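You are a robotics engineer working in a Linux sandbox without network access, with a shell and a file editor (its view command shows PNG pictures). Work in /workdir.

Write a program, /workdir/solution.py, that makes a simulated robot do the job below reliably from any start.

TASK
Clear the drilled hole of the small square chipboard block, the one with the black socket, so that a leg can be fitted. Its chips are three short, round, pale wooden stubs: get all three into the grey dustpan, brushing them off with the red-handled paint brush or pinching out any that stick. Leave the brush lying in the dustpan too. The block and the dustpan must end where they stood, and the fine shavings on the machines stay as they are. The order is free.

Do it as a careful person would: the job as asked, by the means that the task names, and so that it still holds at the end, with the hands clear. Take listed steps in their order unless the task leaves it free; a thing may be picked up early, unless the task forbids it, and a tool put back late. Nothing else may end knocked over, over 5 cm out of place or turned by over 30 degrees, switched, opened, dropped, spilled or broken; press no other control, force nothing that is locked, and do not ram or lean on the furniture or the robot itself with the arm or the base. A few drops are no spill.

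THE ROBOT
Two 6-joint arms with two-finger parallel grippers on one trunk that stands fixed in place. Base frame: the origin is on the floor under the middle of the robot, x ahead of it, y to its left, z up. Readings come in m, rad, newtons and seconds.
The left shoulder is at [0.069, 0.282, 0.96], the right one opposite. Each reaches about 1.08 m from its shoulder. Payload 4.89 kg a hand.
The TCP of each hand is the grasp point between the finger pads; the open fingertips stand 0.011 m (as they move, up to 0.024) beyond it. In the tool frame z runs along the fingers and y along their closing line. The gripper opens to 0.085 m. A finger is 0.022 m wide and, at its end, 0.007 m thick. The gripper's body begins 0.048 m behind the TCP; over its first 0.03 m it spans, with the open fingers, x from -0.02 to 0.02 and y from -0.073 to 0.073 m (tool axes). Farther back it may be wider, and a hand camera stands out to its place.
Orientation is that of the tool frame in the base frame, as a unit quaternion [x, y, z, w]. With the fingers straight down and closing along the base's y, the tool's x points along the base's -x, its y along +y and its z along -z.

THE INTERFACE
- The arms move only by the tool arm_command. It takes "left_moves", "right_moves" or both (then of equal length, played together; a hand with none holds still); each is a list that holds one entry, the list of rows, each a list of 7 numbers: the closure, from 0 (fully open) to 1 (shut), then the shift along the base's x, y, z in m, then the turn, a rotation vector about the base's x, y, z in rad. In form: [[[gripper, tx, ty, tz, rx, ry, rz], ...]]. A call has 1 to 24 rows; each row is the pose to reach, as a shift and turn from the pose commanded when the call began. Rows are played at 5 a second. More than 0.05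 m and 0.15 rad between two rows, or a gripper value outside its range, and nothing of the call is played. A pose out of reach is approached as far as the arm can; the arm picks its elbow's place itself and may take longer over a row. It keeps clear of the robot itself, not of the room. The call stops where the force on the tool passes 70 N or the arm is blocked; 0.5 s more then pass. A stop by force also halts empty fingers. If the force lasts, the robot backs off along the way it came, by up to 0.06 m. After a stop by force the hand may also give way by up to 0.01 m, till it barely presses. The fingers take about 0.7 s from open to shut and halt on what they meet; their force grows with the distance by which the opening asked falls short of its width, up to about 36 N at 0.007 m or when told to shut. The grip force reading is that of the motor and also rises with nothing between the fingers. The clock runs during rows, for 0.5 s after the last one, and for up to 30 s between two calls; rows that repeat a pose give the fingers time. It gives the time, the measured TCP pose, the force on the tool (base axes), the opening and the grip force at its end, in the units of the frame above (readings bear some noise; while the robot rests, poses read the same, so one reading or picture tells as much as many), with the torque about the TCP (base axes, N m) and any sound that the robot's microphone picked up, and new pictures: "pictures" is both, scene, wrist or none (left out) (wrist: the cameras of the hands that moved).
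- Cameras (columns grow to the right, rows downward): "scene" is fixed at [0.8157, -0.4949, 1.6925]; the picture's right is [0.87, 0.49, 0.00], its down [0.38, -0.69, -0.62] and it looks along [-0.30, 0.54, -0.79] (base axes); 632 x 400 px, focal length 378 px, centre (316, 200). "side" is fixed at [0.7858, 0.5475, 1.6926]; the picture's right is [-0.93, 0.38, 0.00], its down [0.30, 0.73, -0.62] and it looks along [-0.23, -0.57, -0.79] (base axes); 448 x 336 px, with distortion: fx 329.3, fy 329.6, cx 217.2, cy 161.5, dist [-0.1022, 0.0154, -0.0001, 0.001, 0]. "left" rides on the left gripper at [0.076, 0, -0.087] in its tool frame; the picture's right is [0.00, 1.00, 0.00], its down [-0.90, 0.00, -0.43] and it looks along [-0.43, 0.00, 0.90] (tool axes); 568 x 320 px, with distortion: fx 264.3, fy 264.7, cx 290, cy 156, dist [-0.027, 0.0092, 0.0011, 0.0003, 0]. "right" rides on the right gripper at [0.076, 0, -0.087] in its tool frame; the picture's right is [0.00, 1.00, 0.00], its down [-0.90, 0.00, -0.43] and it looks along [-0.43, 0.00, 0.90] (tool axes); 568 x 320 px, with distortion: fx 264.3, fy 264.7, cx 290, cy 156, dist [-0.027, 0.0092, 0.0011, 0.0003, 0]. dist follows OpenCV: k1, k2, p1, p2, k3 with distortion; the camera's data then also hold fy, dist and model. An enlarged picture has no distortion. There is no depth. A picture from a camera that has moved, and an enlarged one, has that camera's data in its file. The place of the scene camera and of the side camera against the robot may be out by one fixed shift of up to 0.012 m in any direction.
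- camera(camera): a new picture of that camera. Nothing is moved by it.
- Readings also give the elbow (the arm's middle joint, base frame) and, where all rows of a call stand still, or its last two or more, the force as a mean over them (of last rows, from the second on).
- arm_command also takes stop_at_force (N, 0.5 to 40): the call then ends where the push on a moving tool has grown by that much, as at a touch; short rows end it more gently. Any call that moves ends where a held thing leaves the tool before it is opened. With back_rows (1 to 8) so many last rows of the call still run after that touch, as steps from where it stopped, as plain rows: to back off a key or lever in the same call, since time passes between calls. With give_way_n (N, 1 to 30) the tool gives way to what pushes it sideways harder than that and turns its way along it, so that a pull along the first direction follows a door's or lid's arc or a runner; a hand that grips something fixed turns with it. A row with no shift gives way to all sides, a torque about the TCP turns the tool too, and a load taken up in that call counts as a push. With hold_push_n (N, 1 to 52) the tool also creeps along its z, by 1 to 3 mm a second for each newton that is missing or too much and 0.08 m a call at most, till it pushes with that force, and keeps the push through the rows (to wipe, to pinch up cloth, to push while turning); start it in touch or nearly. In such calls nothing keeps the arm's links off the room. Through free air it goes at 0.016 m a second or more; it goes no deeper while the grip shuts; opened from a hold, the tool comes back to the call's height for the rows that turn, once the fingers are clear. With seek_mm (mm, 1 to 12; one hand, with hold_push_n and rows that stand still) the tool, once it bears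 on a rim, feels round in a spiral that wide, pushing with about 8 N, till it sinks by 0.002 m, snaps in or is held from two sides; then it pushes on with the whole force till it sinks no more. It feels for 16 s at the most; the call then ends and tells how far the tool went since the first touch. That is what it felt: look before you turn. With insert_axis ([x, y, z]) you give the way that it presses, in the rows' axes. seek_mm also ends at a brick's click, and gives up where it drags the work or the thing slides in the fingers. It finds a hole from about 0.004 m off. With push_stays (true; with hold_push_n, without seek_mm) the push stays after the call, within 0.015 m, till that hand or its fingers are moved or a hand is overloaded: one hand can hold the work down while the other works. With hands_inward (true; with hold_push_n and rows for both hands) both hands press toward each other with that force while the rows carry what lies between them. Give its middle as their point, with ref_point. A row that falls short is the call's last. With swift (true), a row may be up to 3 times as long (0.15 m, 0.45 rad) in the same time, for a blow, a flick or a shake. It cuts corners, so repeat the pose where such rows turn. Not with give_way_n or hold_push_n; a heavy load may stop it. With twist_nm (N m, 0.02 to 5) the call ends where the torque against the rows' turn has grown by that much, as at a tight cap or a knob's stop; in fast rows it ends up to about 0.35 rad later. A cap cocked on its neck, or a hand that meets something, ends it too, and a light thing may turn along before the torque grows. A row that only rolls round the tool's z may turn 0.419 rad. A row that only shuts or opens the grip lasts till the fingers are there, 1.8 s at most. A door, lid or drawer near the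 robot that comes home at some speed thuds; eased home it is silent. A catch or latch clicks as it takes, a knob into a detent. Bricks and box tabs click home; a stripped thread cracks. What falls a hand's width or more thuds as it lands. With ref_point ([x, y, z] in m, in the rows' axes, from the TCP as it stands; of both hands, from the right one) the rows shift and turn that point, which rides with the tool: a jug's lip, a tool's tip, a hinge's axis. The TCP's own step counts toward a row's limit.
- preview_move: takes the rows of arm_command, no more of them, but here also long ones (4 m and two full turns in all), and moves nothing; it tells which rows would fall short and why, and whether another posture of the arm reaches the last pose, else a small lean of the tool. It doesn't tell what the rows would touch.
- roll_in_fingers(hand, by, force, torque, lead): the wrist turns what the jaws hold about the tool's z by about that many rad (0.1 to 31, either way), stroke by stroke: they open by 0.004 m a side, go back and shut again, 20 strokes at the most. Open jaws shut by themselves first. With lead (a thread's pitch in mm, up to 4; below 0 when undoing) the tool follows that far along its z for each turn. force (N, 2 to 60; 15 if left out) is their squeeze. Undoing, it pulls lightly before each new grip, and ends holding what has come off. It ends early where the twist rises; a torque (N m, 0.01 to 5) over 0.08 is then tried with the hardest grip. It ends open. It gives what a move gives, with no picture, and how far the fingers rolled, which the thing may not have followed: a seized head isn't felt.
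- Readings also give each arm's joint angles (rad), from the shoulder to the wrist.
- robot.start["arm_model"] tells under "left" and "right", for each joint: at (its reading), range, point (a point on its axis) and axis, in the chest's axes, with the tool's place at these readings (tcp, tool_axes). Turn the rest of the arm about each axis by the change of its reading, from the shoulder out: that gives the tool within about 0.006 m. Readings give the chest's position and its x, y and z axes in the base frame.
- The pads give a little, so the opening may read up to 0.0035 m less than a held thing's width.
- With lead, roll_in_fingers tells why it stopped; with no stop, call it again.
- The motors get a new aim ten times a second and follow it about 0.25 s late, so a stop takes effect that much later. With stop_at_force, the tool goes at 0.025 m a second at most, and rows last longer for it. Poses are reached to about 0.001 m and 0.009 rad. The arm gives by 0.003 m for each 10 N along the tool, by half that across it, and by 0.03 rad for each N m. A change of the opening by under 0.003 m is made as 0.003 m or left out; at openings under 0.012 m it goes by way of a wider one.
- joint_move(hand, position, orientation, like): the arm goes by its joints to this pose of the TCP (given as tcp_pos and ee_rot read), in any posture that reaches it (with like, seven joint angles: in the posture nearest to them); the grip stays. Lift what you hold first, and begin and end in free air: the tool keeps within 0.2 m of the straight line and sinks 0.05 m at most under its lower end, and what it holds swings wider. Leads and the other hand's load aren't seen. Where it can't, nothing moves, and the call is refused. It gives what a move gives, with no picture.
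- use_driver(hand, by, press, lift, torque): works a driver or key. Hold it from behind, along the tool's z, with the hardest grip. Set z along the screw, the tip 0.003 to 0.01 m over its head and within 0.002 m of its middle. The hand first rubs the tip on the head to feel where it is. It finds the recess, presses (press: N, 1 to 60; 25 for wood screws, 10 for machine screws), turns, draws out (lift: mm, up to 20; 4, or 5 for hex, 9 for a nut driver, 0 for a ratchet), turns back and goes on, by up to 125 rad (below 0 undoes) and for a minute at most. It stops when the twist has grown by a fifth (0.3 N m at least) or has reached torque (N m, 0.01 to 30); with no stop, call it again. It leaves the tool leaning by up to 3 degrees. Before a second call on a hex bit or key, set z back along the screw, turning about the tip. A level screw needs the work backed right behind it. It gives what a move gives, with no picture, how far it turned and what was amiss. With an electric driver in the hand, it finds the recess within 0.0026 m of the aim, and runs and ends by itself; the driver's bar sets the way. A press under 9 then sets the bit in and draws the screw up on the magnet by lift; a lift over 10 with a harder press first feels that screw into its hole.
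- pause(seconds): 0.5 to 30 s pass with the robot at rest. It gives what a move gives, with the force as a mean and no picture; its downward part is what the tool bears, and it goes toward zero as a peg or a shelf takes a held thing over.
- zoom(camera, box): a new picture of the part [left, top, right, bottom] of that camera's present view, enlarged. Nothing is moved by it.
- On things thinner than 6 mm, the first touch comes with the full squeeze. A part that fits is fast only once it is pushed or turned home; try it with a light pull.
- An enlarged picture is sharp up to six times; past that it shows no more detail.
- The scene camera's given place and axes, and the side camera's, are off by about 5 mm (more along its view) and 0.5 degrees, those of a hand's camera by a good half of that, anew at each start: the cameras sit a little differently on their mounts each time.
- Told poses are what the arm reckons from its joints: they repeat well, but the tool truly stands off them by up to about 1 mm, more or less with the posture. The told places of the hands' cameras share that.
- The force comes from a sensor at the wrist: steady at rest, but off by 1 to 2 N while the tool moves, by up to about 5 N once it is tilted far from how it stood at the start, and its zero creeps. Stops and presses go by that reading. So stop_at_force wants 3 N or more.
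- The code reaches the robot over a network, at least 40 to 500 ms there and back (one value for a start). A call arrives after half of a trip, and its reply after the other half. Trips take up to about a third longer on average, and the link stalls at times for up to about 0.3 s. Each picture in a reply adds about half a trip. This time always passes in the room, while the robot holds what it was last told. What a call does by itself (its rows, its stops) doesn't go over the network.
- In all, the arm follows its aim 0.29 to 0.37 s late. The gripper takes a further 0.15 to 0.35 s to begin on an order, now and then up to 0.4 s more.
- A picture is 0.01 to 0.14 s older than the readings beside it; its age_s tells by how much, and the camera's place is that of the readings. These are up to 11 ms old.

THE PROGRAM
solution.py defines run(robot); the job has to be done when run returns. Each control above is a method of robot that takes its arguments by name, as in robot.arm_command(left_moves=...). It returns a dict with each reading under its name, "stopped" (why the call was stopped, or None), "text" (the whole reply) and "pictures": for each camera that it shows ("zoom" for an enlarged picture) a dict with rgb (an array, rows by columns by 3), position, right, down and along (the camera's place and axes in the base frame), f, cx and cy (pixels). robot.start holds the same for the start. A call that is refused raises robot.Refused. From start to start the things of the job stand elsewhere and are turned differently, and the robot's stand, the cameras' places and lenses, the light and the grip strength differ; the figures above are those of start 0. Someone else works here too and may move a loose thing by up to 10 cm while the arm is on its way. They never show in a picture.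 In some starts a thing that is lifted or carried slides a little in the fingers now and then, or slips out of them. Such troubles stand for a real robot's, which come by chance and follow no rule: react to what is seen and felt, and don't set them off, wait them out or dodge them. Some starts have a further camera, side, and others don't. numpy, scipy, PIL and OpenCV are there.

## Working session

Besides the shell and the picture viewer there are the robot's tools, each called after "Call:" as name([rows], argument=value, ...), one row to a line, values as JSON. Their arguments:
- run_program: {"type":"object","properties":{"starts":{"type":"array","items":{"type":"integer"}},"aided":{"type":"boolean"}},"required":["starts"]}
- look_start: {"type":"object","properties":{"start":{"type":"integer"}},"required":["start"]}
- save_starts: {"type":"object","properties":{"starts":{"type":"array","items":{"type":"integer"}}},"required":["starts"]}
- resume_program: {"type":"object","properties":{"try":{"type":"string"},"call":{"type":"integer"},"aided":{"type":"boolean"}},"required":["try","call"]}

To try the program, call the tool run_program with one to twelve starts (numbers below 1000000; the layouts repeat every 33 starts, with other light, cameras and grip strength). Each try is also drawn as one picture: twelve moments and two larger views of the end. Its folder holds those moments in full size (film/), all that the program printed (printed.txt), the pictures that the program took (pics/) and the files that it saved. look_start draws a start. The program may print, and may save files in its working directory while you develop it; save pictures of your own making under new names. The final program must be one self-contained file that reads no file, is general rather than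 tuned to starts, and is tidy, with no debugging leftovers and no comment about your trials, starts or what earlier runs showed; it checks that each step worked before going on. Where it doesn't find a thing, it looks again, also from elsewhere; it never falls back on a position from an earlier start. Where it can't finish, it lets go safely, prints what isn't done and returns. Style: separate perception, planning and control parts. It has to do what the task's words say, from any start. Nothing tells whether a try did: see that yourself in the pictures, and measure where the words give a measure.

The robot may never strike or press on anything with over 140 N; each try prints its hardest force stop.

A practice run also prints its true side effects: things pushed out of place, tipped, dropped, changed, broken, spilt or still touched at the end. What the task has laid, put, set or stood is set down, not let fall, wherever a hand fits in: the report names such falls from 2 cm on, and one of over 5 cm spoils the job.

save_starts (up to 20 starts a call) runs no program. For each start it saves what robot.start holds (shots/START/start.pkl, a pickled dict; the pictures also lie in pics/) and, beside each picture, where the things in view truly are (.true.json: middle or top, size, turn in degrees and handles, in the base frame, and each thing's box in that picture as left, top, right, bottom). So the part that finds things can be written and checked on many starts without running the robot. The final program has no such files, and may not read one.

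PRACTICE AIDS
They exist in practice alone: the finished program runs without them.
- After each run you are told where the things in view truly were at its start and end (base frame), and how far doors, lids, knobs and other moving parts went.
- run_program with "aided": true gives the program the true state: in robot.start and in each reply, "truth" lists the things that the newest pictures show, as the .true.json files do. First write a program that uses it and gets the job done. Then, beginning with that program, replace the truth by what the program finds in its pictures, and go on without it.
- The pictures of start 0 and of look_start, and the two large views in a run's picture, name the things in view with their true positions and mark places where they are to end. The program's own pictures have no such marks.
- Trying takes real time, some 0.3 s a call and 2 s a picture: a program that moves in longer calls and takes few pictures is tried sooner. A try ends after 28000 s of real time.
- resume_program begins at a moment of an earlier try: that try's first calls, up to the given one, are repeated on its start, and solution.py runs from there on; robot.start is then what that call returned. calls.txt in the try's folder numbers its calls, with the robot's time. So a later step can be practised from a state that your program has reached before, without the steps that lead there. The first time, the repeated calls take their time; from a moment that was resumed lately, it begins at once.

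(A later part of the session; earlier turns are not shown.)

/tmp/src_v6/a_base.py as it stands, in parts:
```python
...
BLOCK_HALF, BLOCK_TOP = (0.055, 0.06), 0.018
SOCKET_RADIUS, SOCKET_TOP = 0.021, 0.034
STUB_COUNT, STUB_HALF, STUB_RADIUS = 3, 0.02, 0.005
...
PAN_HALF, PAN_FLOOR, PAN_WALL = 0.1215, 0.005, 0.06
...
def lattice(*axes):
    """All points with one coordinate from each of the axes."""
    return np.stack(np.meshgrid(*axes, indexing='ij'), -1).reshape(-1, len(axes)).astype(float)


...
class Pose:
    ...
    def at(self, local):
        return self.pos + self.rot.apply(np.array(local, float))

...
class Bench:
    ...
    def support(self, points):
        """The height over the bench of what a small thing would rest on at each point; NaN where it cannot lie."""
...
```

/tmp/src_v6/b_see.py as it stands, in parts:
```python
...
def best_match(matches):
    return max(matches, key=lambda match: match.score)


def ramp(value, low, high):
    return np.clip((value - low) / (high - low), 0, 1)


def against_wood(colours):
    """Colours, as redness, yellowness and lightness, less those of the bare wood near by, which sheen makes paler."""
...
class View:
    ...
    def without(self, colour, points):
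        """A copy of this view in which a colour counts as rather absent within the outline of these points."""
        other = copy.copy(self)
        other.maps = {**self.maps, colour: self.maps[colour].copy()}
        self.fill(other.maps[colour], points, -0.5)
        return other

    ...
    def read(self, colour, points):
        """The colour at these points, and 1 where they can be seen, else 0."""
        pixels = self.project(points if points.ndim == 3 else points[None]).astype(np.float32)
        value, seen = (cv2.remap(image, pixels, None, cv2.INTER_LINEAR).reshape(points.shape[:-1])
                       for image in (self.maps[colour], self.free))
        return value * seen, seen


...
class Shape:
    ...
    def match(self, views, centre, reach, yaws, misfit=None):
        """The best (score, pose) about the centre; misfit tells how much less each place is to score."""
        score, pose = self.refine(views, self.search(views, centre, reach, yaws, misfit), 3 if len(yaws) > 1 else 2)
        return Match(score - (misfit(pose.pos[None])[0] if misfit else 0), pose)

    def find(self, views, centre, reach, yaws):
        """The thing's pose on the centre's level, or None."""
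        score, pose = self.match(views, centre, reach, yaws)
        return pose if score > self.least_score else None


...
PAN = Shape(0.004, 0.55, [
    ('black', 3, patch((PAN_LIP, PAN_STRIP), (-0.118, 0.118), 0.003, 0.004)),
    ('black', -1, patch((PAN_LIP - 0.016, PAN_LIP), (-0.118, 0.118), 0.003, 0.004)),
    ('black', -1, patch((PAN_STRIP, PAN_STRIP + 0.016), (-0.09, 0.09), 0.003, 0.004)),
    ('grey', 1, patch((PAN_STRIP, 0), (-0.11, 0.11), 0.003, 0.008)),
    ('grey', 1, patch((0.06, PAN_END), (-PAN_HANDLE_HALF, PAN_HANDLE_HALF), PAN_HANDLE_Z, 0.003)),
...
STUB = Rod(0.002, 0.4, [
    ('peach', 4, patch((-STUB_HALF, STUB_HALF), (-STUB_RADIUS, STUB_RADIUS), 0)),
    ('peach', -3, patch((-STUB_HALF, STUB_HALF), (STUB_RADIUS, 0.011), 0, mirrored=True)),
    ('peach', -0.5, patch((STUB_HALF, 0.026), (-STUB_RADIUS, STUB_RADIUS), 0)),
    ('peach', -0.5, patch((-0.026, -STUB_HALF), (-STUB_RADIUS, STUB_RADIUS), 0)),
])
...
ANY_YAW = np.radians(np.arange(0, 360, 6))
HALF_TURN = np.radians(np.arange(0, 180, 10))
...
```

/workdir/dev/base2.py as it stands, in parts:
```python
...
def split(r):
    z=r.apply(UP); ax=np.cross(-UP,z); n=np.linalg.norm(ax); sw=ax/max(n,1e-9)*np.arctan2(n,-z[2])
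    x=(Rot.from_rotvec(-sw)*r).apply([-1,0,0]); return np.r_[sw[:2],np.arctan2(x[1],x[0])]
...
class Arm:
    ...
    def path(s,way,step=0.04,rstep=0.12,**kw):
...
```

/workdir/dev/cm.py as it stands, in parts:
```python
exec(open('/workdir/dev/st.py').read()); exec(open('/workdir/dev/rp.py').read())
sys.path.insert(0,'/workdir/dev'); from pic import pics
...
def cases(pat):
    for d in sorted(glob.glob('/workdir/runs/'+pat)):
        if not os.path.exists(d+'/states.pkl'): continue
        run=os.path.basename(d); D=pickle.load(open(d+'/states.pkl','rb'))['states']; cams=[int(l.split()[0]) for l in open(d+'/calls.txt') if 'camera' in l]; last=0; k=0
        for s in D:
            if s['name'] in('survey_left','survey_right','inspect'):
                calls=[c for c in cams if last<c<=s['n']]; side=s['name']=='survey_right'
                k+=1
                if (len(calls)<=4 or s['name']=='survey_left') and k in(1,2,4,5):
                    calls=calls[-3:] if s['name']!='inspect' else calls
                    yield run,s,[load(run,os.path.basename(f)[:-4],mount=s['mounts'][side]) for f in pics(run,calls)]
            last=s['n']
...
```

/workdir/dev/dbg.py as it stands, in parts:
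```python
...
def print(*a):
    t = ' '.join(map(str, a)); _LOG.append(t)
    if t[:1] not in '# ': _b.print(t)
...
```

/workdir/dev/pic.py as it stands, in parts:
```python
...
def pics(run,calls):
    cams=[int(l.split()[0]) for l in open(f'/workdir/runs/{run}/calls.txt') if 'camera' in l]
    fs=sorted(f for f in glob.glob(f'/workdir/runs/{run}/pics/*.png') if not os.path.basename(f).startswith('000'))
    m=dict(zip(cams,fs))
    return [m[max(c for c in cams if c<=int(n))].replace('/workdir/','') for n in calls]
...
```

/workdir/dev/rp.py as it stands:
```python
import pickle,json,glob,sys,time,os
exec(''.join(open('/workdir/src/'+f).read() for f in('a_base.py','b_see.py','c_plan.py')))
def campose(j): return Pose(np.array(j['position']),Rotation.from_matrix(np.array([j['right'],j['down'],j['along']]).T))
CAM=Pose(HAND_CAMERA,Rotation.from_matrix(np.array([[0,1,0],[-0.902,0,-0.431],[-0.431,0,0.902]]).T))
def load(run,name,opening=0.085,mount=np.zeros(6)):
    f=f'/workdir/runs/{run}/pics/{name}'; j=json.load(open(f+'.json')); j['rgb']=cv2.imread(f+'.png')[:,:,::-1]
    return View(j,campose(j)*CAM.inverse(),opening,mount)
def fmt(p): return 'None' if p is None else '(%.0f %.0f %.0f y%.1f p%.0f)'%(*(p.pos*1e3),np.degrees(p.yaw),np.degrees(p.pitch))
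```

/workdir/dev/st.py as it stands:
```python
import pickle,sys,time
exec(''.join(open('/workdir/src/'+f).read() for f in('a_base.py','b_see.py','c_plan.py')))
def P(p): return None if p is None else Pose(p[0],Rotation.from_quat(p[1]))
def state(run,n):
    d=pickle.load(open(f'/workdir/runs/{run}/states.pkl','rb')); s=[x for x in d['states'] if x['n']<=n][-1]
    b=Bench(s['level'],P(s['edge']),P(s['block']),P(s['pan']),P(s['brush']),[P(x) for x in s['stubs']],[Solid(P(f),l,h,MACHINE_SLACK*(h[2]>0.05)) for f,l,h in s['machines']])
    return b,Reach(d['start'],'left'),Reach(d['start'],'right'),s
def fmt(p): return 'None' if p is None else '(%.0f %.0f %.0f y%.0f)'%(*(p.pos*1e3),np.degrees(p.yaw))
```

View /tmp/m7.png

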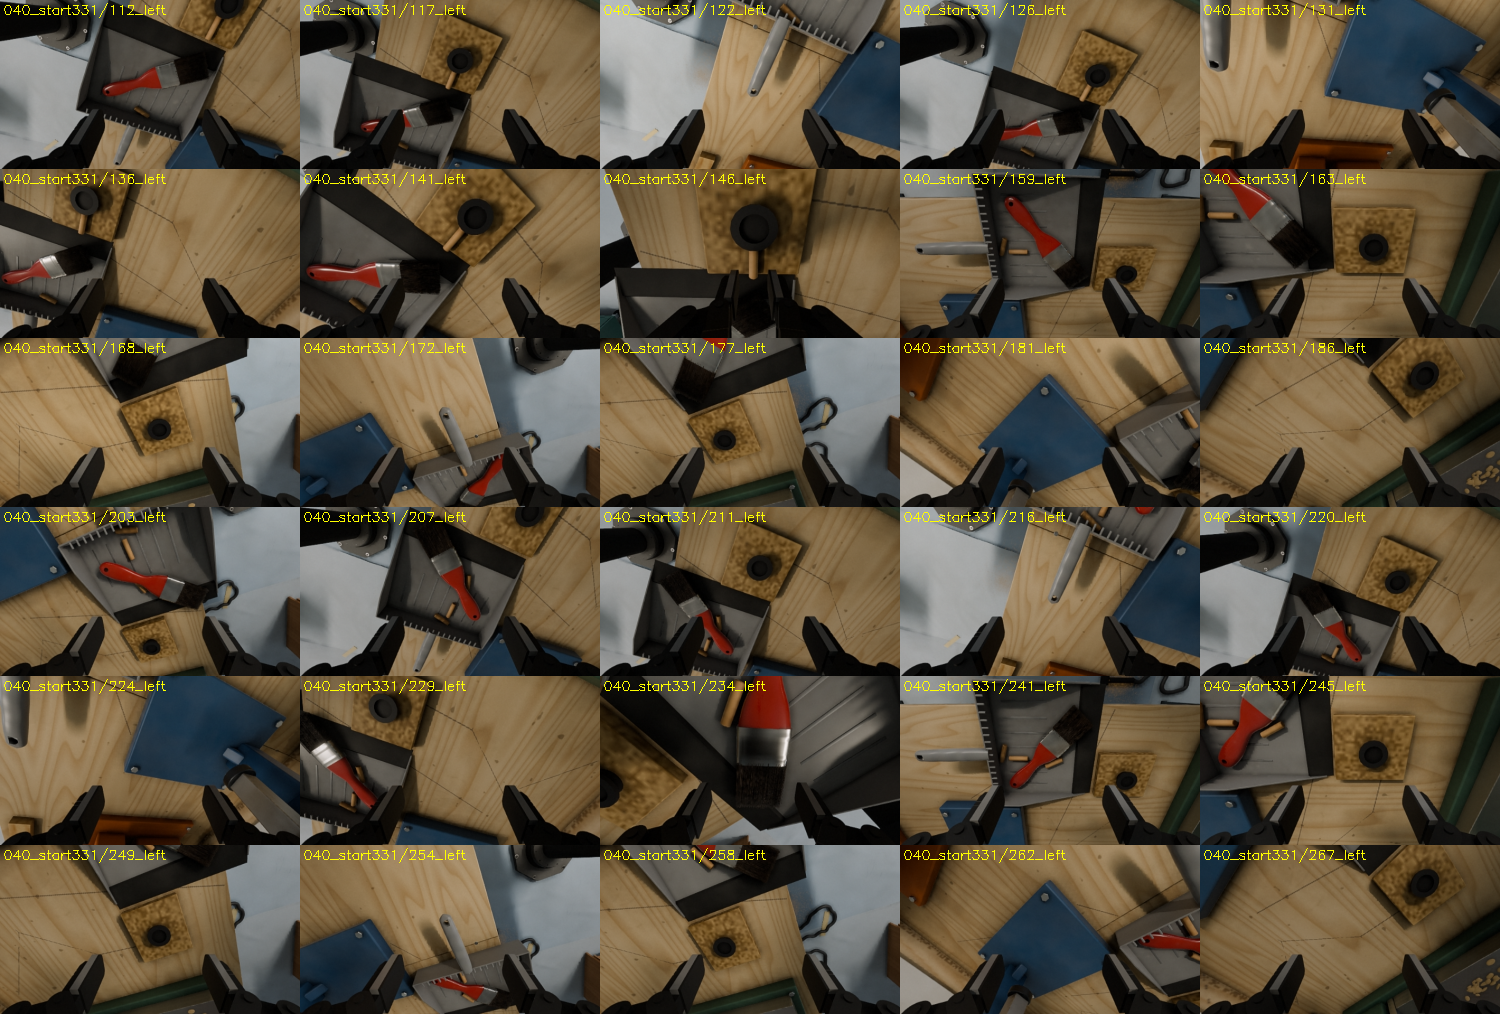

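```bash
cd /workdir; cat > /tmp/t4.py <<'E'
exec(open('/workdir/dev/st.py').read()); exec(open('/workdir/dev/rp.py').read())
sys.path.insert(0,'/workdir/dev'); from pic import pics
from multiprocessing import Pool
cv2.setNumThreads(1)
RAMPS=[(0.25,0.6),(0.17,0.42),(0.12,0.3)]
def variant(v,lo,hi):
    r,g,b=cv2.split(np.log(cv2.GaussianBlur(v.rgb.astype(np.float32),(0,0),0.7)+4))
    red,yellow,light=cv2.split(against_wood(cv2.merge([r-g,g-b,g]))); light=np.exp(light)
    o=copy.copy(v); o.maps={**v.maps,'peach':(2*ramp(red-0.33*yellow,0.02,0.045)*ramp(red,0.4,0.25)*ramp(light,lo,hi)-1).astype(np.float32)}
    return o
def scores(views,bench):
    def misfit(places):
        gap=np.abs(places[:,2]-STUB_RADIUS-bench.level-bench.support(places)); return np.select([np.isnan(gap),gap>0.001],[2,0.2])
    centre=(bench.pan.at((-0.08,0,0))+bench.block.pos)/2; out=[]
    for _ in range(4):
        f=best_match(STUB.match(views,np.r_[centre[:2],bench.level+z+STUB_RADIUS],0.26,HALF_TURN,misfit) for z in (0,PAN_FLOOR,BLOCK_TOP,SOCKET_TOP))
        out.append(f.score)
        o=f.pose.at(lattice((-STUB_HALF,STUB_HALF),(-STUB_RADIUS,STUB_RADIUS),(-0.003,0.003))); views=[v.without('peach',o) for v in views]
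    return out
def job(a):
    run,names,n,ref=a
    b,L,R,s=state(ref,n); views=[load(run,x,mount=s['mounts'][0] if run==ref else np.zeros(6)) for x in names]
    if run!=ref: b.pan=PAN.find(views,b.pan.pos,0.2,ANY_YAW)
    return run,n,[np.round(scores([variant(v,*r) for v in views],b),2).tolist() for r in RAMPS]
jobs=[]
ref=[d for d in sorted(glob.glob('/workdir/runs/*_start29')) if os.path.exists(d+'/states.pkl')][-1].split('/')[-1]
jobs.append(('040_start326',['%d_left'%k for k in (152,154,156,158)],999,ref))
for d in sorted(glob.glob('/workdir/runs/03[129]_start*'))+sorted(glob.glob('/workdir/runs/028_start*')):
    run=os.path.basename(d); D=pickle.load(open(d+'/states.pkl','rb'))['states']; cams=[int(l.split()[0]) for l in open(d+'/calls.txt') if 'camera' in l]
    I=[(a['n'],s['n']) for a,s in zip(D,D[1:]) if s['name']=='inspect']
    if I:
        lo,hi=I[-1]; calls=[c for c in cams if lo<c<=hi][:4]
        jobs.append((run,[os.path.basename(f)[:-4] for f in pics(run,calls)],hi,run))
with Pool(2) as p:
    for r in p.imap(job,jobs): print(r[0],*[' %s'%x[2:] for x in r[2]],flush=True)
E
time python3 /tmp/t4.py
```

```text
040_start326  [0.28, 0.26]  [0.32, 0.28]  [0.52, 0.33]
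031_start12  [0.77, 0.29]  [0.77, 0.29]  [0.74, 0.29]
031_start18  [0.78, 0.28]  [0.79, 0.28]  [0.78, 0.28]
031_start19  [0.79, 0.23]  [0.85, 0.24]  [0.83, 0.24]
031_start20  [0.85, 0.25]  [0.86, 0.25]  [0.83, 0.32]
031_start21  [0.76, 0.29]  [0.8, 0.29]  [0.78, 0.33]
031_start22  [0.83, 0.39]  [0.78, 0.39]  [0.76, 0.39]
031_start26  [0.87, 0.3]  [0.87, 0.3]  [0.82, 0.3]
031_start29  [0.83, 0.25]  [0.82, 0.25]  [0.81, 0.3]
031_start46  [0.66, 0.28]  [0.62, 0.28]  [0.59, 0.31]
031_start50  [0.76, 0.3]  [0.79, 0.3]  [0.77, 0.33]
032_start11  [0.81, 0.25]  [0.83, 0.25]  [0.81, 0.25]
032_start30  [0.8, 0.25]  [0.86, 0.25]  [0.88, 0.31]
032_start32  [0.79, 0.25]  [0.81, 0.25]  [0.79, 0.25]
039_start305  [0.81, 0.27]  [0.84, 0.28]  [0.81, 0.3]
039_start310  [0.83, 0.3]  [0.86, 0.3]  [0.82, 0.3]
039_start321  [0.85, 0.25]  [0.82, 0.25]  [0.79, 0.26]
028_start10  [0.25, 0.23]  [0.31, 0.25]  [0.41, 0.25]
028_start13  [0.71, 0.22]  [0.72, 0.22]  [0.71, 0.22]
028_start14  [0.86, 0.31]  [0.87, 0.31]  [0.84, 0.34]
028_start17  [0.65, 0.25]  [0.77, 0.25]  [0.75, 0.25]
028_start2  [0.84, 0.26]  [0.77, 0.26]  [0.74, 0.26]
028_start23  [0.61, 0.25]  [0.65, 0.25]  [0.63, 0.26]
028_start27  [0.7, 0.29]  [0.7, 0.29]  [0.68, 0.29]
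028_start3  [0.85, 0.25]  [0.83, 0.25]  [0.83, 0.31]
028_start31  [0.85, 0.27]  [0.85, 0.27]  [0.78, 0.29]
028_start5  [0.7, 0.31]  [0.73, 0.31]  [0.73, 0.35]
028_start7  [0.8, 0.24]  [0.78, 0.24]  [0.77, 0.24]
028_start8  [0.78, 0.25]  [0.82, 0.25]  [0.81, 0.25]
real	3m17.579s
user	6m16.589s
sys	0m10.966s
```

```bash
cd /workdir; cmp solution.py runs/040_start326/solution.py && echo "solution.py unchanged"; grep -n "#" solution.py | grep -v "# ---" | cut -c1-140
```

```text
solution.py unchanged
19:# Sizes of the things, in m, each in its own frame with z from the surface that it stands on
27:# The pan's x runs from the lip to the end of the handle.
32:# The brush's x runs from the end of the handle to the tip; the profile holds (x, half width).
52:# Geometry
259:# Perception
525:# A machine's frame lies under its base's front edge: at the middle, for the borer at the corner.
552:# The spots of grain share their errors, so together they count as this many independent ones.
554:# The tall parts of a machine are taken as this much wider, for the error in its place.
681:# Planning
702:# Places ahead of and beside a shoulder from which its hand looks down on the bench at first.
1035:# The tool's pose with the brush's tip at the origin of axes like the pan's; the handle leads, over the pan.
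1148:# Control
1151:# What a hand holds, with the places where it may be set down after a trouble.
```

Call:
run_program(starts=[337,338,340,341,343,344,346,347,349,351,354,355])

```text
start 337: the program ran to its end; ended at 385 s after 148 calls; force stops 0; side effects: none; picture: runs/041_start337/film.png
truly, at the start (base frame, m): wooden dowel middle [0.77, 0.304, 0.939], turned -90.0 degrees; dustpan top [0.72, -0.006, 0.905], turned -90.0 degrees; wooden dowel middle [0.77, 0.264, 0.923], turned -90.0 degrees; wooden dowel middle [0.73, 0.304, 0.923], turned -90.0 degrees; oil brush middle [0.829, -0.226, 0.908], turned 22.0 degrees; leg socket middle [0.77, 0.304, 0.925], slid to 0.0 (shut 0.0, open 0.012); dustpan middle [0.72, 0.032, 0.932], turned -90.0 degrees; leg block middle [0.77, 0.304, 0.909], turned -90.0 degrees
truly, at the end (base frame, m): wooden dowel middle [0.612, 0.004, 0.909], turned 98.0 degrees; dustpan top [0.721, -0.007, 0.905], turned -91.0 degrees; wooden dowel middle [0.665, -0.009, 0.909], turned 97.0 degrees; wooden dowel middle [0.691, 0.008, 0.909], turned 95.0 degrees; oil brush middle [0.729, -0.037, 0.913], turned -135.0 degrees; pine filler strip middle [0.665, -0.416, 0.909], turned -93.0 degrees
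truly, parts that move: leg socket slides from 0 (shut) to 12 (open) mm: 0 at the start, 0 to 0 on the way, 0 at the end; hinge borer switch turns from 0 (shut) to 50 (open) degrees: -0 at the start, -0 to -0 on the way, -0 at the end; cup bit turns from 0 (shut) to 360 (open) degrees: 0 at the start, 0 to 0 on the way, 0 at the end; arbor press ram slides from 0 (shut) to 68 (open) mm: -0 at the start, -0 to -0 on the way, -0 at the end; sanding disc turns from 0 (shut) to 360 (open) degrees: 0 at the start, 0 to 0 on the way, 0 at the end; arbor press lever turns from 0 (shut) to 70 (open) degrees: -0 at the start, -0 to -0 on the way, -0 at the end; disc sander switch turns from 0 (shut) to 50 (open) degrees: -0 at the start, -0 to -0 on the way, -0 at the end; hinge borer head slides from 0 (shut) to 75 (open) mm: -0 at the start, -0 to -0 on the way, -0 at the end
The stubs and the brush lie in the dustpan.

start 338: the program ran to its end; ended at 339 s after 131 calls; force stops 0; side effects: none; picture: runs/041_start338/film.png
truly, at the start (base frame, m): wooden dowel middle [0.77, 0.288, 0.939], turned -90.0 degrees; dustpan top [0.72, -0.022, 0.905], turned -90.0 degrees; wooden dowel middle [0.77, 0.248, 0.923], turned -90.0 degrees; wooden dowel middle [0.73, 0.288, 0.923], turned -90.0 degrees; oil brush middle [0.708, -0.259, 0.908], turned 155.0 degrees; leg socket middle [0.77, 0.288, 0.925], slid to 0.0 (shut 0.0, open 0.012); leg block middle [0.77, 0.288, 0.909], turned -90.0 degrees; dustpan middle [0.72, 0.016, 0.932], turned -90.0 degrees
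truly, at the end (base frame, m): wooden dowel middle [0.657, 0.02, 0.908], turned 82.0 degrees; dustpan top [0.72, -0.022, 0.905], turned -90.0 degrees; wooden dowel middle [0.65, -0.038, 0.909], turned 47.0 degrees; wooden dowel middle [0.682, 0.029, 0.908], turned 122.0 degrees; oil brush middle [0.719, -0.049, 0.912], turned -140.0 degrees; pine filler strip middle [0.665, -0.432, 0.909], turned -93.0 degrees
truly, parts that move: leg socket slides from 0 (shut) to 12 (open) mm: 0 at the start, 0 to 0 on the way, 0 at the end; hinge borer switch turns from 0 (shut) to 50 (open) degrees: -0 at the start, -0 to -0 on the way, -0 at the end; arbor press ram slides from 0 (shut) to 68 (open) mm: -0 at the start, -0 to -0 on the way, -0 at the end; cup bit turns from 0 (shut) to 360 (open) degrees: 0 at the start, 0 to 0 on the way, 0 at the end; sanding disc turns from 0 (shut) to 360 (open) degrees: 0 at the start, 0 to 0 on the way, 0 at the end; arbor press lever turns from 0 (shut) to 70 (open) degrees: -0 at the start, -0 to -0 on the way, -0 at the end; disc sander switch turns from 0 (shut) to 50 (open) degrees: -0 at the start, -0 to -0 on the way, -0 at the end
The stubs and the brush lie in the dustpan.

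start 340: the program ran to its end; ended at 286 s after 128 calls; force stops 0; side effects: none; picture: runs/041_start340/film.png
truly, at the start (base frame, m): wooden dowel middle [0.82, 0.3, 0.939], turned -90.0 degrees; dustpan top [0.77, -0.01, 0.905], turned -90.0 degrees; wooden dowel middle [0.82, 0.26, 0.923], turned -90.0 degrees; wooden dowel middle [0.78, 0.3, 0.923], turned -90.0 degrees; oil brush middle [0.804, -0.266, 0.908], turned 2.0 degrees; leg socket middle [0.82, 0.3, 0.925], slid to 0.0 (shut 0.0, open 0.012); leg block middle [0.82, 0.3, 0.909], turned -90.0 degrees; dustpan middle [0.77, 0.028, 0.932], turned -90.0 degrees
truly, at the end (base frame, m): wooden dowel middle [0.697, -0.049, 0.909], turned 69.0 degrees; dustpan top [0.77, -0.012, 0.905], turned -90.0 degrees; wooden dowel middle [0.799, 0.021, 0.908], turned 88.0 degrees; wooden dowel middle [0.762, -0.008, 0.909], turned 168.0 degrees; oil brush middle [0.774, -0.048, 0.913], turned -148.0 degrees
truly, parts that move: leg socket slides from 0 (shut) to 12 (open) mm: 0 at the start, 0 to 0 on the way, 0 at the end; hinge borer switch turns from 0 (shut) to 50 (open) degrees: -0 at the start, -0 to -0 on the way, -0 at the end; hinge borer lever turns from 0 (shut) to 45 (open) degrees: -0 at the start, -0 to -0 on the way, -0 at the end; hinge borer head slides from 0 (shut) to 75 (open) mm: -0 at the start, -0 to -0 on the way, -0 at the end; cup bit turns from 0 (shut) to 360 (open) degrees: 0 at the start, 0 to 0 on the way, 0 at the end; arbor press lever turns from 0 (shut) to 70 (open) degrees: -0 at the start, -0 to -0 on the way, -0 at the end; sanding disc turns from 0 (shut) to 360 (open) degrees: 0 at the start, 0 to 0 on the way, 0 at the end; arbor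 press ram slides from 0 (shut) to 68 (open) mm: -0 at the start, -0 to -0 on the way, -0 at the end
The stubs and the brush lie in the dustpan.

start 341: the program ran to its end; ended at 310 s after 130 calls; force stops 0; side effects: none; picture: runs/041_start341/film.png
truly, at the start (base frame, m): wooden dowel middle [0.77, 0.357, 0.939], turned -90.0 degrees; dustpan top [0.72, 0.047, 0.905], turned -90.0 degrees; wooden dowel middle [0.77, 0.317, 0.923], turned -90.0 degrees; wooden dowel middle [0.73, 0.357, 0.923], turned -90.0 degrees; oil brush middle [0.712, -0.182, 0.908], turned -146.0 degrees; dustpan middle [0.72, 0.085, 0.932], turned -90.0 degrees; leg socket middle [0.77, 0.357, 0.925], slid to 0.0 (shut 0.0, open 0.012); leg block middle [0.77, 0.357, 0.909], turned -90.0 degrees
truly, at the end (base frame, m): wooden dowel middle [0.702, 0.086, 0.908], turned 82.0 degrees; dustpan top [0.724, 0.052, 0.905], turned -90.0 degrees; wooden dowel middle [0.75, 0.084, 0.908], turned 90.0 degrees; wooden dowel middle [0.706, 0.06, 0.909], turned 17.0 degrees; oil brush middle [0.722, 0.016, 0.912], turned -152.0 degrees; leg socket middle [0.77, 0.357, 0.925], slid to 0.0 (shut 0.0, open 0.012); pine filler strip middle [0.665, -0.363, 0.909], turned -93.0 degrees; leg block middle [0.77, 0.357, 0.909], turned -90.0 degrees
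truly, parts that move: leg socket slides from 0 (shut) to 12 (open) mm: 0 at the start, 0 to 0 on the way, 0 at the end; hinge borer switch turns from 0 (shut) to 50 (open) degrees: -0 at the start, -0 to -0 on the way, -0 at the end; hinge borer lever turns from 0 (shut) to 45 (open) degrees: -0 at the start, -0 to -0 on the way, -0 at the end; hinge borer head slides from 0 (shut) to 75 (open) mm: -0 at the start, -0 to -0 on the way, -0 at the end; cup bit turns from 0 (shut) to 360 (open) degrees: 0 at the start, 0 to 0 on the way, 0 at the end; sanding disc turns from 0 (shut) to 360 (open) degrees: 0 at the start, 0 to 0 on the way, 0 at the end; disc sander switch turns from 0 (shut) to 50 (open) degrees: -0 at the start, -0 to -0 on the way, -0 at the end; arbor press lever turns from 0 (shut) to 70 (open) degrees: -0 at the start, -0 to -0 on the way, -0 at the end
The stubs and the brush lie in the dustpan.

start 343: the program ran to its end; ended at 415 s after 151 calls; force stops 0; side effects: none; picture: runs/041_start343/film.png
truly, at the start (base frame, m): wooden dowel middle [0.82, 0.316, 0.939], turned -90.0 degrees; dustpan top [0.77, 0.018, 0.905], turned -98.0 degrees; wooden dowel middle [0.82, 0.276, 0.923], turned -90.0 degrees; wooden dowel middle [0.78, 0.316, 0.923], turned -90.0 degrees; oil brush middle [0.963, -0.261, 0.908], turned 172.0 degrees; leg socket middle [0.82, 0.316, 0.925], slid to 0.0 (shut 0.0, open 0.012); leg block middle [0.82, 0.316, 0.909], turned -90.0 degrees; dustpan middle [0.775, 0.055, 0.932], turned -98.0 degrees
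truly, at the end (base frame, m): wooden dowel middle [0.735, 0.07, 0.908], turned 79.0 degrees; dustpan top [0.769, 0.019, 0.905], turned -99.0 degrees; wooden dowel middle [0.822, -0.029, 0.909], turned 39.0 degrees; wooden dowel middle [0.748, 0.043, 0.908], turned 78.0 degrees; oil brush middle [0.764, -0.006, 0.912], turned -147.0 degrees; pine filler strip middle [0.715, -0.404, 0.909], turned -93.0 degrees
truly, parts that move: leg socket slides from 0 (shut) to 12 (open) mm: 0 at the start, 0 to 0 on the way, 0 at the end; hinge borer switch turns from 0 (shut) to 50 (open) degrees: -0 at the start, -0 to -0 on the way, -0 at the end; cup bit turns from 0 (shut) to 360 (open) degrees: 0 at the start, 0 to 0 on the way, 0 at the end; hinge borer head slides from 0 (shut) to 75 (open) mm: -0 at the start, -0 to -0 on the way, -0 at the end; arbor press ram slides from 0 (shut) to 68 (open) mm: -0 at the start, -0 to -0 on the way, -0 at the end; sanding disc turns from 0 (shut) to 360 (open) degrees: 0 at the start, 0 to 0 on the way, 0 at the end; arbor press lever turns from 0 (shut) to 70 (open) degrees: -0 at the start, -0 to -0 on the way, -0 at the end; disc sander switch turns from 0 (shut) to 50 (open) degrees: -0 at the start, -0 to -0 on the way, -0 at the end
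Setback: the thing is not where it was seen.
The stubs and the brush lie in the dustpan.

start 344: the program ran to its end; ended at 292 s after 129 calls; force stops 0; side effects: none; picture: runs/041_start344/film.png
truly, at the start (base frame, m): wooden dowel middle [0.82, 0.299, 0.939], turned -90.0 degrees; dustpan top [0.77, -0.011, 0.905], turned -90.0 degrees; wooden dowel middle [0.82, 0.259, 0.923], turned -90.0 degrees; wooden dowel middle [0.78, 0.299, 0.923], turned -90.0 degrees; oil brush middle [0.898, -0.252, 0.908], turned 33.0 degrees; leg socket middle [0.82, 0.299, 0.925], slid to 0.0 (shut 0.0, open 0.012); leg block middle [0.82, 0.299, 0.909], turned -90.0 degrees; dustpan middle [0.77, 0.027, 0.932], turned -90.0 degrees
truly, at the end (base frame, m): wooden dowel middle [0.71, 0.017, 0.908], turned -155.0 degrees; dustpan top [0.767, -0.009, 0.905], turned -90.0 degrees; wooden dowel middle [0.848, -0.032, 0.909], turned 48.0 degrees; wooden dowel middle [0.747, 0.006, 0.909], turned 91.0 degrees; oil brush middle [0.766, -0.036, 0.912], turned -139.0 degrees
truly, parts that move: leg socket slides from 0 (shut) to 12 (open) mm: 0 at the start, 0 to 0 on the way, 0 at the end; hinge borer switch turns from 0 (shut) to 50 (open) degrees: -0 at the start, -0 to -0 on the way, -0 at the end; cup bit turns from 0 (shut) to 360 (open) degrees: 0 at the start, 0 to 0 on the way, 0 at the end; arbor press ram slides from 0 (shut) to 68 (open) mm: -0 at the start, -0 to -0 on the way, -0 at the end; sanding disc turns from 0 (shut) to 360 (open) degrees: 0 at the start, 0 to 0 on the way, 0 at the end; arbor press lever turns from 0 (shut) to 70 (open) degrees: -0 at the start, -0 to -0 on the way, -0 at the end; disc sander switch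 turns from 0 (shut) to 50 (open) degrees: -0 at the start, -0 to -0 on the way, -0 at the end
The stubs and the brush lie in the dustpan.

start 346: the program ran to its end; ended at 290 s after 129 calls; force stops 0; side effects: none; picture: runs/041_start346/film.png
truly, at the start (base frame, m): wooden dowel middle [0.82, 0.28, 0.939], turned -90.0 degrees; dustpan top [0.77, -0.03, 0.905], turned -90.0 degrees; wooden dowel middle [0.82, 0.24, 0.923], turned -90.0 degrees; wooden dowel middle [0.78, 0.28, 0.923], turned -90.0 degrees; oil brush middle [0.804, -0.233, 0.908], turned -3.0 degrees; dustpan middle [0.77, 0.008, 0.932], turned -90.0 degrees; pine filler strip middle [0.715, -0.44, 0.909], turned -93.0 degrees; leg socket middle [0.82, 0.28, 0.925], slid to 0.0 (shut 0.0, open 0.012)
truly, at the end (base frame, m): wooden dowel middle [0.687, -0.015, 0.909], turned -83.0 degrees; dustpan top [0.77, -0.031, 0.905], turned -90.0 degrees; wooden dowel middle [0.826, -0.071, 0.909], turned 47.0 degrees; wooden dowel middle [0.745, 0.003, 0.908], turned 91.0 degrees; oil brush middle [0.768, -0.057, 0.912], turned -140.0 degrees; pine filler strip middle [0.715, -0.44, 0.909], turned -93.0 degrees
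truly, parts that move: leg socket slides from 0 (shut) to 12 (open) mm: 0 at the start, 0 to 0 on the way, 0 at the end; hinge borer switch turns from 0 (shut) to 50 (open) degrees: -0 at the start, -0 to -0 on the way, -0 at the end; arbor press ram slides from 0 (shut) to 68 (open) mm: -0 at the start, -0 to -0 on the way, -0 at the end; sanding disc turns from 0 (shut) to 360 (open) degrees: 0 at the start, 0 to 0 on the way, 0 at the end; arbor press lever turns from 0 (shut) to 70 (open) degrees: -0 at the start, -0 to -0 on the way, -0 at the end; disc sander switch turns from 0 (shut) to 50 (open) degrees: -0 at the start, -0 to -0 on the way, -0 at the end
The stubs and the brush lie in the dustpan.

start 347: the program ran to its end; ended at 456 s after 169 calls; force stops 0; side effects: none; picture: runs/041_start347/film.png
truly, at the start (base frame, m): wooden dowel middle [0.77, 0.35, 0.939], turned -90.0 degrees; dustpan top [0.72, 0.04, 0.905], turned -90.0 degrees; wooden dowel middle [0.77, 0.31, 0.923], turned -90.0 degrees; wooden dowel middle [0.73, 0.35, 0.923], turned -90.0 degrees; oil brush middle [0.885, -0.263, 0.908], turned 2.0 degrees; dustpan middle [0.72, 0.078, 0.932], turned -90.0 degrees; pine filler strip middle [0.665, -0.37, 0.909], turned -93.0 degrees; leg socket middle [0.77, 0.35, 0.925], slid to 0.0 (shut 0.0, open 0.012)
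truly, at the end (base frame, m): wooden dowel middle [0.77, 0.039, 0.909], turned 89.0 degrees; dustpan top [0.721, 0.038, 0.905], turned -90.0 degrees; wooden dowel middle [0.695, 0.07, 0.908], turned 90.0 degrees; wooden dowel middle [0.736, 0.052, 0.908], turned 93.0 degrees; oil brush middle [0.717, -0.009, 0.913], turned -35.0 degrees; pine filler strip middle [0.665, -0.37, 0.909], turned -93.0 degrees
truly, parts that move: leg socket slides from 0 (shut) to 12 (open) mm: 0 at the start, 0 to 0 on the way, 0 at the end; hinge borer lever turns from 0 (shut) to 45 (open) degrees: -0 at the start, -0 to -0 on the way, -0 at the end; hinge borer switch turns from 0 (shut) to 50 (open) degrees: -0 at the start, -0 to -0 on the way, -0 at the end; cup bit turns from 0 (shut) to 360 (open) degrees: 0 at the start, 0 to 0 on the way, 0 at the end; hinge borer head slides from 0 (shut) to 75 (open) mm: -0 at the start, -0 to -0 on the way, -0 at the end; arbor press ram slides from 0 (shut) to 68 (open) mm: -0 at the start, -0 to -0 on the way, -0 at the end; sanding disc turns from 0 (shut) to 360 (open) degrees: 0 at the start, 0 to 0 on the way, 0 at the end; arbor press lever turns from 0 (shut) to 70 (open) degrees: -0 at the start, -0 to -0 on the way, -0 at the end
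Setback: the thing is not where it was seen.
The stubs and the brush lie in the dustpan.

start 349: the program ran to its end; ended at 307 s after 132 calls; force stops 0; side effects: none; picture: runs/041_start349/film.png
truly, at the start (base frame, m): wooden dowel middle [0.77, 0.382, 0.939], turned -90.0 degrees; dustpan top [0.72, 0.072, 0.905], turned -90.0 degrees; wooden dowel middle [0.77, 0.342, 0.923], turned -90.0 degrees; wooden dowel middle [0.73, 0.382, 0.923], turned -90.0 degrees; oil brush middle [0.842, -0.175, 0.908], turned 157.0 degrees; dustpan middle [0.72, 0.11, 0.932], turned -90.0 degrees; pine filler strip middle [0.665, -0.338, 0.909], turned -93.0 degrees; leg socket middle [0.77, 0.382, 0.925], slid to 0.0 (shut 0.0, open 0.012)
truly, at the end (base frame, m): wooden dowel middle [0.659, 0.101, 0.908], turned 78.0 degrees; dustpan top [0.721, 0.071, 0.905], turned -90.0 degrees; wooden dowel middle [0.72, 0.105, 0.908], turned 91.0 degrees; wooden dowel middle [0.663, 0.074, 0.909], turned 5.0 degrees; oil brush middle [0.756, 0.05, 0.912], turned -138.0 degrees; pine filler strip middle [0.665, -0.338, 0.909], turned -93.0 degrees
truly, parts that move: leg socket slides from 0 (shut) to 12 (open) mm: 0 at the start, 0 to 0 on the way, 0 at the end; hinge borer lever turns from 0 (shut) to 45 (open) degrees: -0 at the start, -0 to -0 on the way, -0 at the end; hinge borer switch turns from 0 (shut) to 50 (open) degrees: -0 at the start, -0 to -0 on the way, -0 at the end; cup bit turns from 0 (shut) to 360 (open) degrees: 0 at the start, 0 to 0 on the way, 0 at the end; hinge borer head slides from 0 (shut) to 75 (open) mm: -0 at the start, -0 to -0 on the way, -0 at the end; arbor press ram slides from 0 (shut) to 68 (open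) mm: -0 at the start, -0 to -0 on the way, -0 at the end; sanding disc turns from 0 (shut) to 360 (open) degrees: 0 at the start, 0 to 0 on the way, 0 at the end; arbor press lever turns from 0 (shut) to 70 (open) degrees: -0 at the start, -0 to -0 on the way, -0 at the end
The stubs and the brush lie in the dustpan.

start 351: the program ran to its end; ended at 293 s after 129 calls; force stops 0; side effects: none; picture: runs/041_start351/film.png
truly, at the start (base frame, m): wooden dowel middle [0.82, 0.337, 0.939], turned -90.0 degrees; dustpan top [0.77, 0.027, 0.905], turned -90.0 degrees; wooden dowel middle [0.82, 0.297, 0.923], turned -90.0 degrees; wooden dowel middle [0.78, 0.337, 0.923], turned -90.0 degrees; oil brush middle [0.902, -0.2, 0.908], turned -17.0 degrees; dustpan middle [0.77, 0.065, 0.932], turned -90.0 degrees
truly, at the end (base frame, m): wooden dowel middle [0.685, 0.046, 0.909], turned -62.0 degrees; dustpan top [0.769, 0.029, 0.905], turned -90.0 degrees; wooden dowel middle [0.824, -0.01, 0.909], turned 47.0 degrees; wooden dowel middle [0.738, 0.079, 0.908], turned 104.0 degrees; oil brush middle [0.768, 0.003, 0.912], turned -139.0 degrees
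truly, parts that move: leg socket slides from 0 (shut) to 12 (open) mm: 0 at the start, 0 to 0 on the way, 0 at the end; hinge borer lever turns from 0 (shut) to 45 (open) degrees: -0 at the start, -0 to -0 on the way, -0 at the end; hinge borer switch turns from 0 (shut) to 50 (open) degrees: -0 at the start, -0 to -0 on the way, -0 at the end; cup bit turns from 0 (shut) to 360 (open) degrees: 0 at the start, 0 to 0 on the way, 0 at the end; hinge borer head slides from 0 (shut) to 75 (open) mm: -0 at the start, -0 to -0 on the way, -0 at the end; arbor press ram slides from 0 (shut) to 68 (open) mm: -0 at the start, -0 to -0 on the way, -0 at the end; sanding disc turns from 0 (shut) to 360 (open) degrees: 0 at the start, 0 to 0 on the way, 0 at the end; arbor press lever turns from 0 (shut) to 70 (open) degrees: -0 at the start, -0 to -0 on the way, -0 at the end
The stubs and the brush lie in the dustpan.

start 354: the program ran to its end; ended at 288 s after 128 calls; force stops 0; side effects: none; picture: runs/041_start354/film.png
truly, at the start (base frame, m): wooden dowel middle [0.72, 0.316, 0.939], turned -90.0 degrees; dustpan top [0.67, 0.006, 0.905], turned -90.0 degrees; wooden dowel middle [0.72, 0.276, 0.923], turned -90.0 degrees; wooden dowel middle [0.68, 0.316, 0.923], turned -90.0 degrees; oil brush middle [0.68, -0.219, 0.908], turned -17.0 degrees; leg socket middle [0.72, 0.316, 0.925], slid to 0.0 (shut 0.0, open 0.012); dustpan middle [0.67, 0.044, 0.932], turned -90.0 degrees; leg block middle [0.72, 0.316, 0.909], turned -90.0 degrees; pine filler strip middle [0.615, -0.404, 0.909], turned -93.0 degrees; arbor press lever middle [0.911, -0.155, 1.315], turned to -0.0 degrees (shut 0.0, open 70.0); arbor press ram middle [0.93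, -0.1, 1.102], slid to -0.0 (shut 0.0, open 0.068)
truly, at the end (base frame, m): wooden dowel middle [0.646, -0.001, 0.909], turned -177.0 degrees; dustpan top [0.668, 0.006, 0.905], turned -90.0 degrees; wooden dowel middle [0.64, 0.037, 0.908], turned 92.0 degrees; wooden dowel middle [0.679, 0.02, 0.908], turned 91.0 degrees; oil brush middle [0.673, -0.033, 0.913], turned -147.0 degrees; pine filler strip middle [0.615, -0.404, 0.909], turned -93.0 degrees; leg socket middle [0.72, 0.318, 0.925], slid to 0.0 (shut 0.0, open 0.012); leg block middle [0.72, 0.318, 0.909], turned -89.0 degrees
truly, parts that move: leg socket slides from 0 (shut) to 12 (open) mm: 0 at the start, 0 to 0 on the way, 0 at the end; arbor press lever turns from 0 (shut) to 70 (open) degrees: -0 at the start, -0 to -0 on the way, -0 at the end; arbor press ram slides from 0 (shut) to 68 (open) mm: -0 at the start, -0 to -0 on the way, -0 at the end; hinge borer switch turns from 0 (shut) to 50 (open) degrees: -0 at the start, -0 to -0 on the way, -0 at the end; hinge borer head slides from 0 (shut) to 75 (open) mm: -0 at the start, -0 to -0 on the way, -0 at the end; cup bit turns from 0 (shut) to 360 (open) degrees: 0 at the start, 0 to 0 on the way, 0 at the end; sanding disc turns from 0 (shut) to 360 (open) degrees: 0 at the start, 0 to 0 on the way, 0 at the end; disc sander switch turns from 0 (shut) to 50 (open) degrees: -0 at the start, -0 to -0 on the way, -0 at the end
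The stubs and the brush lie in the dustpan.

start 355: the program ran to its end; ended at 302 s after 128 calls; force stops 0; side effects: none; picture: runs/041_start355/film.png
truly, at the start (base frame, m): wooden dowel middle [0.77, 0.392, 0.939], turned -90.0 degrees; dustpan top [0.722, 0.063, 0.905], turned -95.0 degrees; wooden dowel middle [0.77, 0.352, 0.923], turned -90.0 degrees; wooden dowel middle [0.73, 0.392, 0.923], turned -90.0 degrees; oil brush middle [0.871, -0.176, 0.908], turned -4.0 degrees; leg socket middle [0.77, 0.392, 0.925], slid to 0.0 (shut 0.0, open 0.012); leg block middle [0.77, 0.392, 0.909], turned -90.0 degrees
truly, at the end (base frame, m): wooden dowel middle [0.646, 0.086, 0.908], turned -99.0 degrees; dustpan top [0.721, 0.064, 0.905], turned -96.0 degrees; wooden dowel middle [0.782, 0.014, 0.909], turned 41.0 degrees; wooden dowel middle [0.696, 0.065, 0.909], turned 179.0 degrees; oil brush middle [0.721, 0.037, 0.913], turned -143.0 degrees; leg socket middle [0.771, 0.391, 0.925], slid to 0.0 (shut 0.0, open 0.012); leg block middle [0.771, 0.391, 0.909], turned -90.0 degrees
truly, parts that move: leg socket slides from 0 (shut) to 12 (open) mm: 0 at the start, 0 to 0 on the way, 0 at the end; hinge borer switch turns from 0 (shut) to 50 (open) degrees: -0 at the start, -0 to -0 on the way, -0 at the end; cup bit turns from 0 (shut) to 360 (open) degrees: 0 at the start, 0 to 0 on the way, 0 at the end; hinge borer head slides from 0 (shut) to 75 (open) mm: -0 at the start, -0 to -0 on the way, -0 at the end; arbor press ram slides from 0 (shut) to 68 (open) mm: -0 at the start, -0 to -0 on the way, -0 at the end; sanding disc turns from 0 (shut) to 360 (open) degrees: 0 at the start, 0 to 0 on the way, 0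 at the end; arbor press lever turns from 0 (shut) to 70 (open) degrees: -0 at the start, -0 to -0 on the way, -0 at the end; disc sander switch turns from 0 (shut) to 50 (open) degrees: -0 at the start, -0 to -0 on the way, -0 at the end
The stubs and the brush lie in the dustpan.
```

```bash
cd /workdir && ls -la solution.py && wc -l solution.py && python3 -m py_compile solution.py && echo compiled && grep -nE "truth|open\(|pickle|dbg|imwrite|\.save\(" solution.py; ls runs | tail -5; ls runs/041 runs/040; for f in $(find runs/040 runs/041 -maxdepth 2 -name 'solution*.py'); do cmp $f solution.py && echo "same: $f"; done; sed -n 1,40p solution.py
```

```text
-rw-r--r-- 1 agent agent 79322 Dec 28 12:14 solution.py
1597 solution.py
compiled
041_start347
041_start349
041_start351
041_start354
041_start355
"""Clear three wooden stubs off the socket block into the dustpan and leave the brush in it too.

The right hand lays the brush in the dustpan. The left hand slides the pan round until its lip
meets the block, takes the brush and sweeps the stubs in, lays the brush down, pinches out any
stub that is left, and slides the pan back.
"""
import copy
import itertools
from collections import namedtuple
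from contextlib import suppress
from dataclasses import dataclass, field, replace

import cv2
import numpy as np
from scipy.optimize import least_squares, minimize
from scipy.spatial.transform import Rotation

# --------------------------------------------------------------------------------------------
# Sizes of the things, in m, each in its own frame with z from the surface that it stands on
# --------------------------------------------------------------------------------------------

BLOCK_HALF, BLOCK_TOP = (0.055, 0.06), 0.018
SOCKET_RADIUS, SOCKET_TOP = 0.021, 0.034
STUB_COUNT, STUB_HALF, STUB_RADIUS = 3, 0.02, 0.005
STUB_SIZE = np.array([STUB_HALF, STUB_RADIUS, STUB_RADIUS])

# The pan's x runs from the lip to the end of the handle.
PAN_LIP, PAN_STRIP, PAN_BACK, PAN_END = -0.1715, -0.127, 0.042, 0.1715
PAN_HALF, PAN_FLOOR, PAN_WALL = 0.1215, 0.005, 0.06
PAN_HANDLE_HALF, PAN_HANDLE_Z = 0.0108, 0.049

# The brush's x runs from the end of the handle to the tip; the profile holds (x, half width).
BRUSH_HALF, BRUSH_THICK, BRUSH_FERRULE, BRUSH_BRISTLES = 0.11, 0.016, 0.015, 0.054
BRUSH_PROFILE = np.array([(-0.11, 0.003), (-0.105, 0.009), (-0.095, 0.0135), (-0.08, 0.015),
                          (-0.06, 0.0135), (-0.045, 0.011), (-0.03, 0.01), (-0.02, 0.012),
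                          (-0.01, 0.017), (0, 0.021), (0.018, 0.0245), (0.11, 0.0255)])

JAW_OPEN = 0.085
HAND_CAMERA = np.array([0.076, 0, -0.087])
UP = np.array([0., 0., 1.])ls: cannot access 'runs/041': No such file or directory
ls: cannot access 'runs/040': No such file or directory
find: ‘runs/040’: No such file or directory
find: ‘runs/041’: No such file or directory
```

```bash
cd /workdir && for f in $(find runs/040 runs/041 -name printed.txt | sort); do echo "== $f"; cat $f | cut -c1-200 | tail -12; done
```

```text
find: ‘runs/040’: No such file or directory
find: ‘runs/041’: No such file or directory
```

```bash
cd /workdir && ls -d runs/040_* runs/041_* | wc -l; ls runs/041_start355; for d in runs/040_* runs/041_*; do [ -d $d ] && { echo "== $d"; tail -12 $d/printed.txt | cut -c1-200; }; done
```

```text
24
calls.txt
film
film.png
pics
printed.txt
solution.py
== runs/040_start324
Setback: the thing is not where it was seen.
Setback: the left hand lost what it held.
Setback: the fingers did not get a grip.
Setback: the fingers did not get a grip.
Setback: the left hand lost what it held.
Setback: the left hand lost what it held.
The stubs and the brush lie in the dustpan.
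== runs/040_start325
The stubs and the brush lie in the dustpan.
== runs/040_start326
The stubs and the brush lie in the dustpan.
== runs/040_start327
Setback: the thing is not where it was seen.
The stubs and the brush lie in the dustpan.
== runs/040_start328
The stubs and the brush lie in the dustpan.
== runs/040_start329
The stubs and the brush lie in the dustpan.
== runs/040_start330
The stubs and the brush lie in the dustpan.
== runs/040_start331
Setback: the thing is not where it was seen.
The stubs and the brush lie in the dustpan.
== runs/040_start332
The stubs and the brush lie in the dustpan.
== runs/040_start334
Setback: the thing is not where it was seen.
The stubs and the brush lie in the dustpan.
== runs/040_start335
Setback: the thing is not where it was seen.
The stubs and the brush lie in the dustpan.
== runs/040_start336
Setback: the left hand lost what it held.
The stubs and the brush lie in the dustpan.
== runs/041_start337
The stubs and the brush lie in the dustpan.
== runs/041_start338
The stubs and the brush lie in the dustpan.
== runs/041_start340
The stubs and the brush lie in the dustpan.
== runs/041_start341
The stubs and the brush lie in the dustpan.
== runs/041_start343
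Setback: the thing is not where it was seen.
The stubs and the brush lie in the dustpan.
== runs/041_start344
The stubs and the brush lie in the dustpan.
== runs/041_start346
The stubs and the brush lie in the dustpan.
== runs/041_start347
Setback: the thing is not where it was seen.
The stubs and the brush lie in the dustpan.
== runs/041_start349
The stubs and the brush lie in the dustpan.
== runs/041_start351
The stubs and the brush lie in the dustpan.
== runs/041_start354
The stubs and the brush lie in the dustpan.
== runs/041_start355
The stubs and the brush lie in the dustpan.
```

```bash
cd /workdir && n=0; for d in runs/040_* runs/041_*; do cmp -s $d/solution.py solution.py && n=$((n+1)); done; echo "identical in $n of 24"
```

```text
identical in 24 of 24
```

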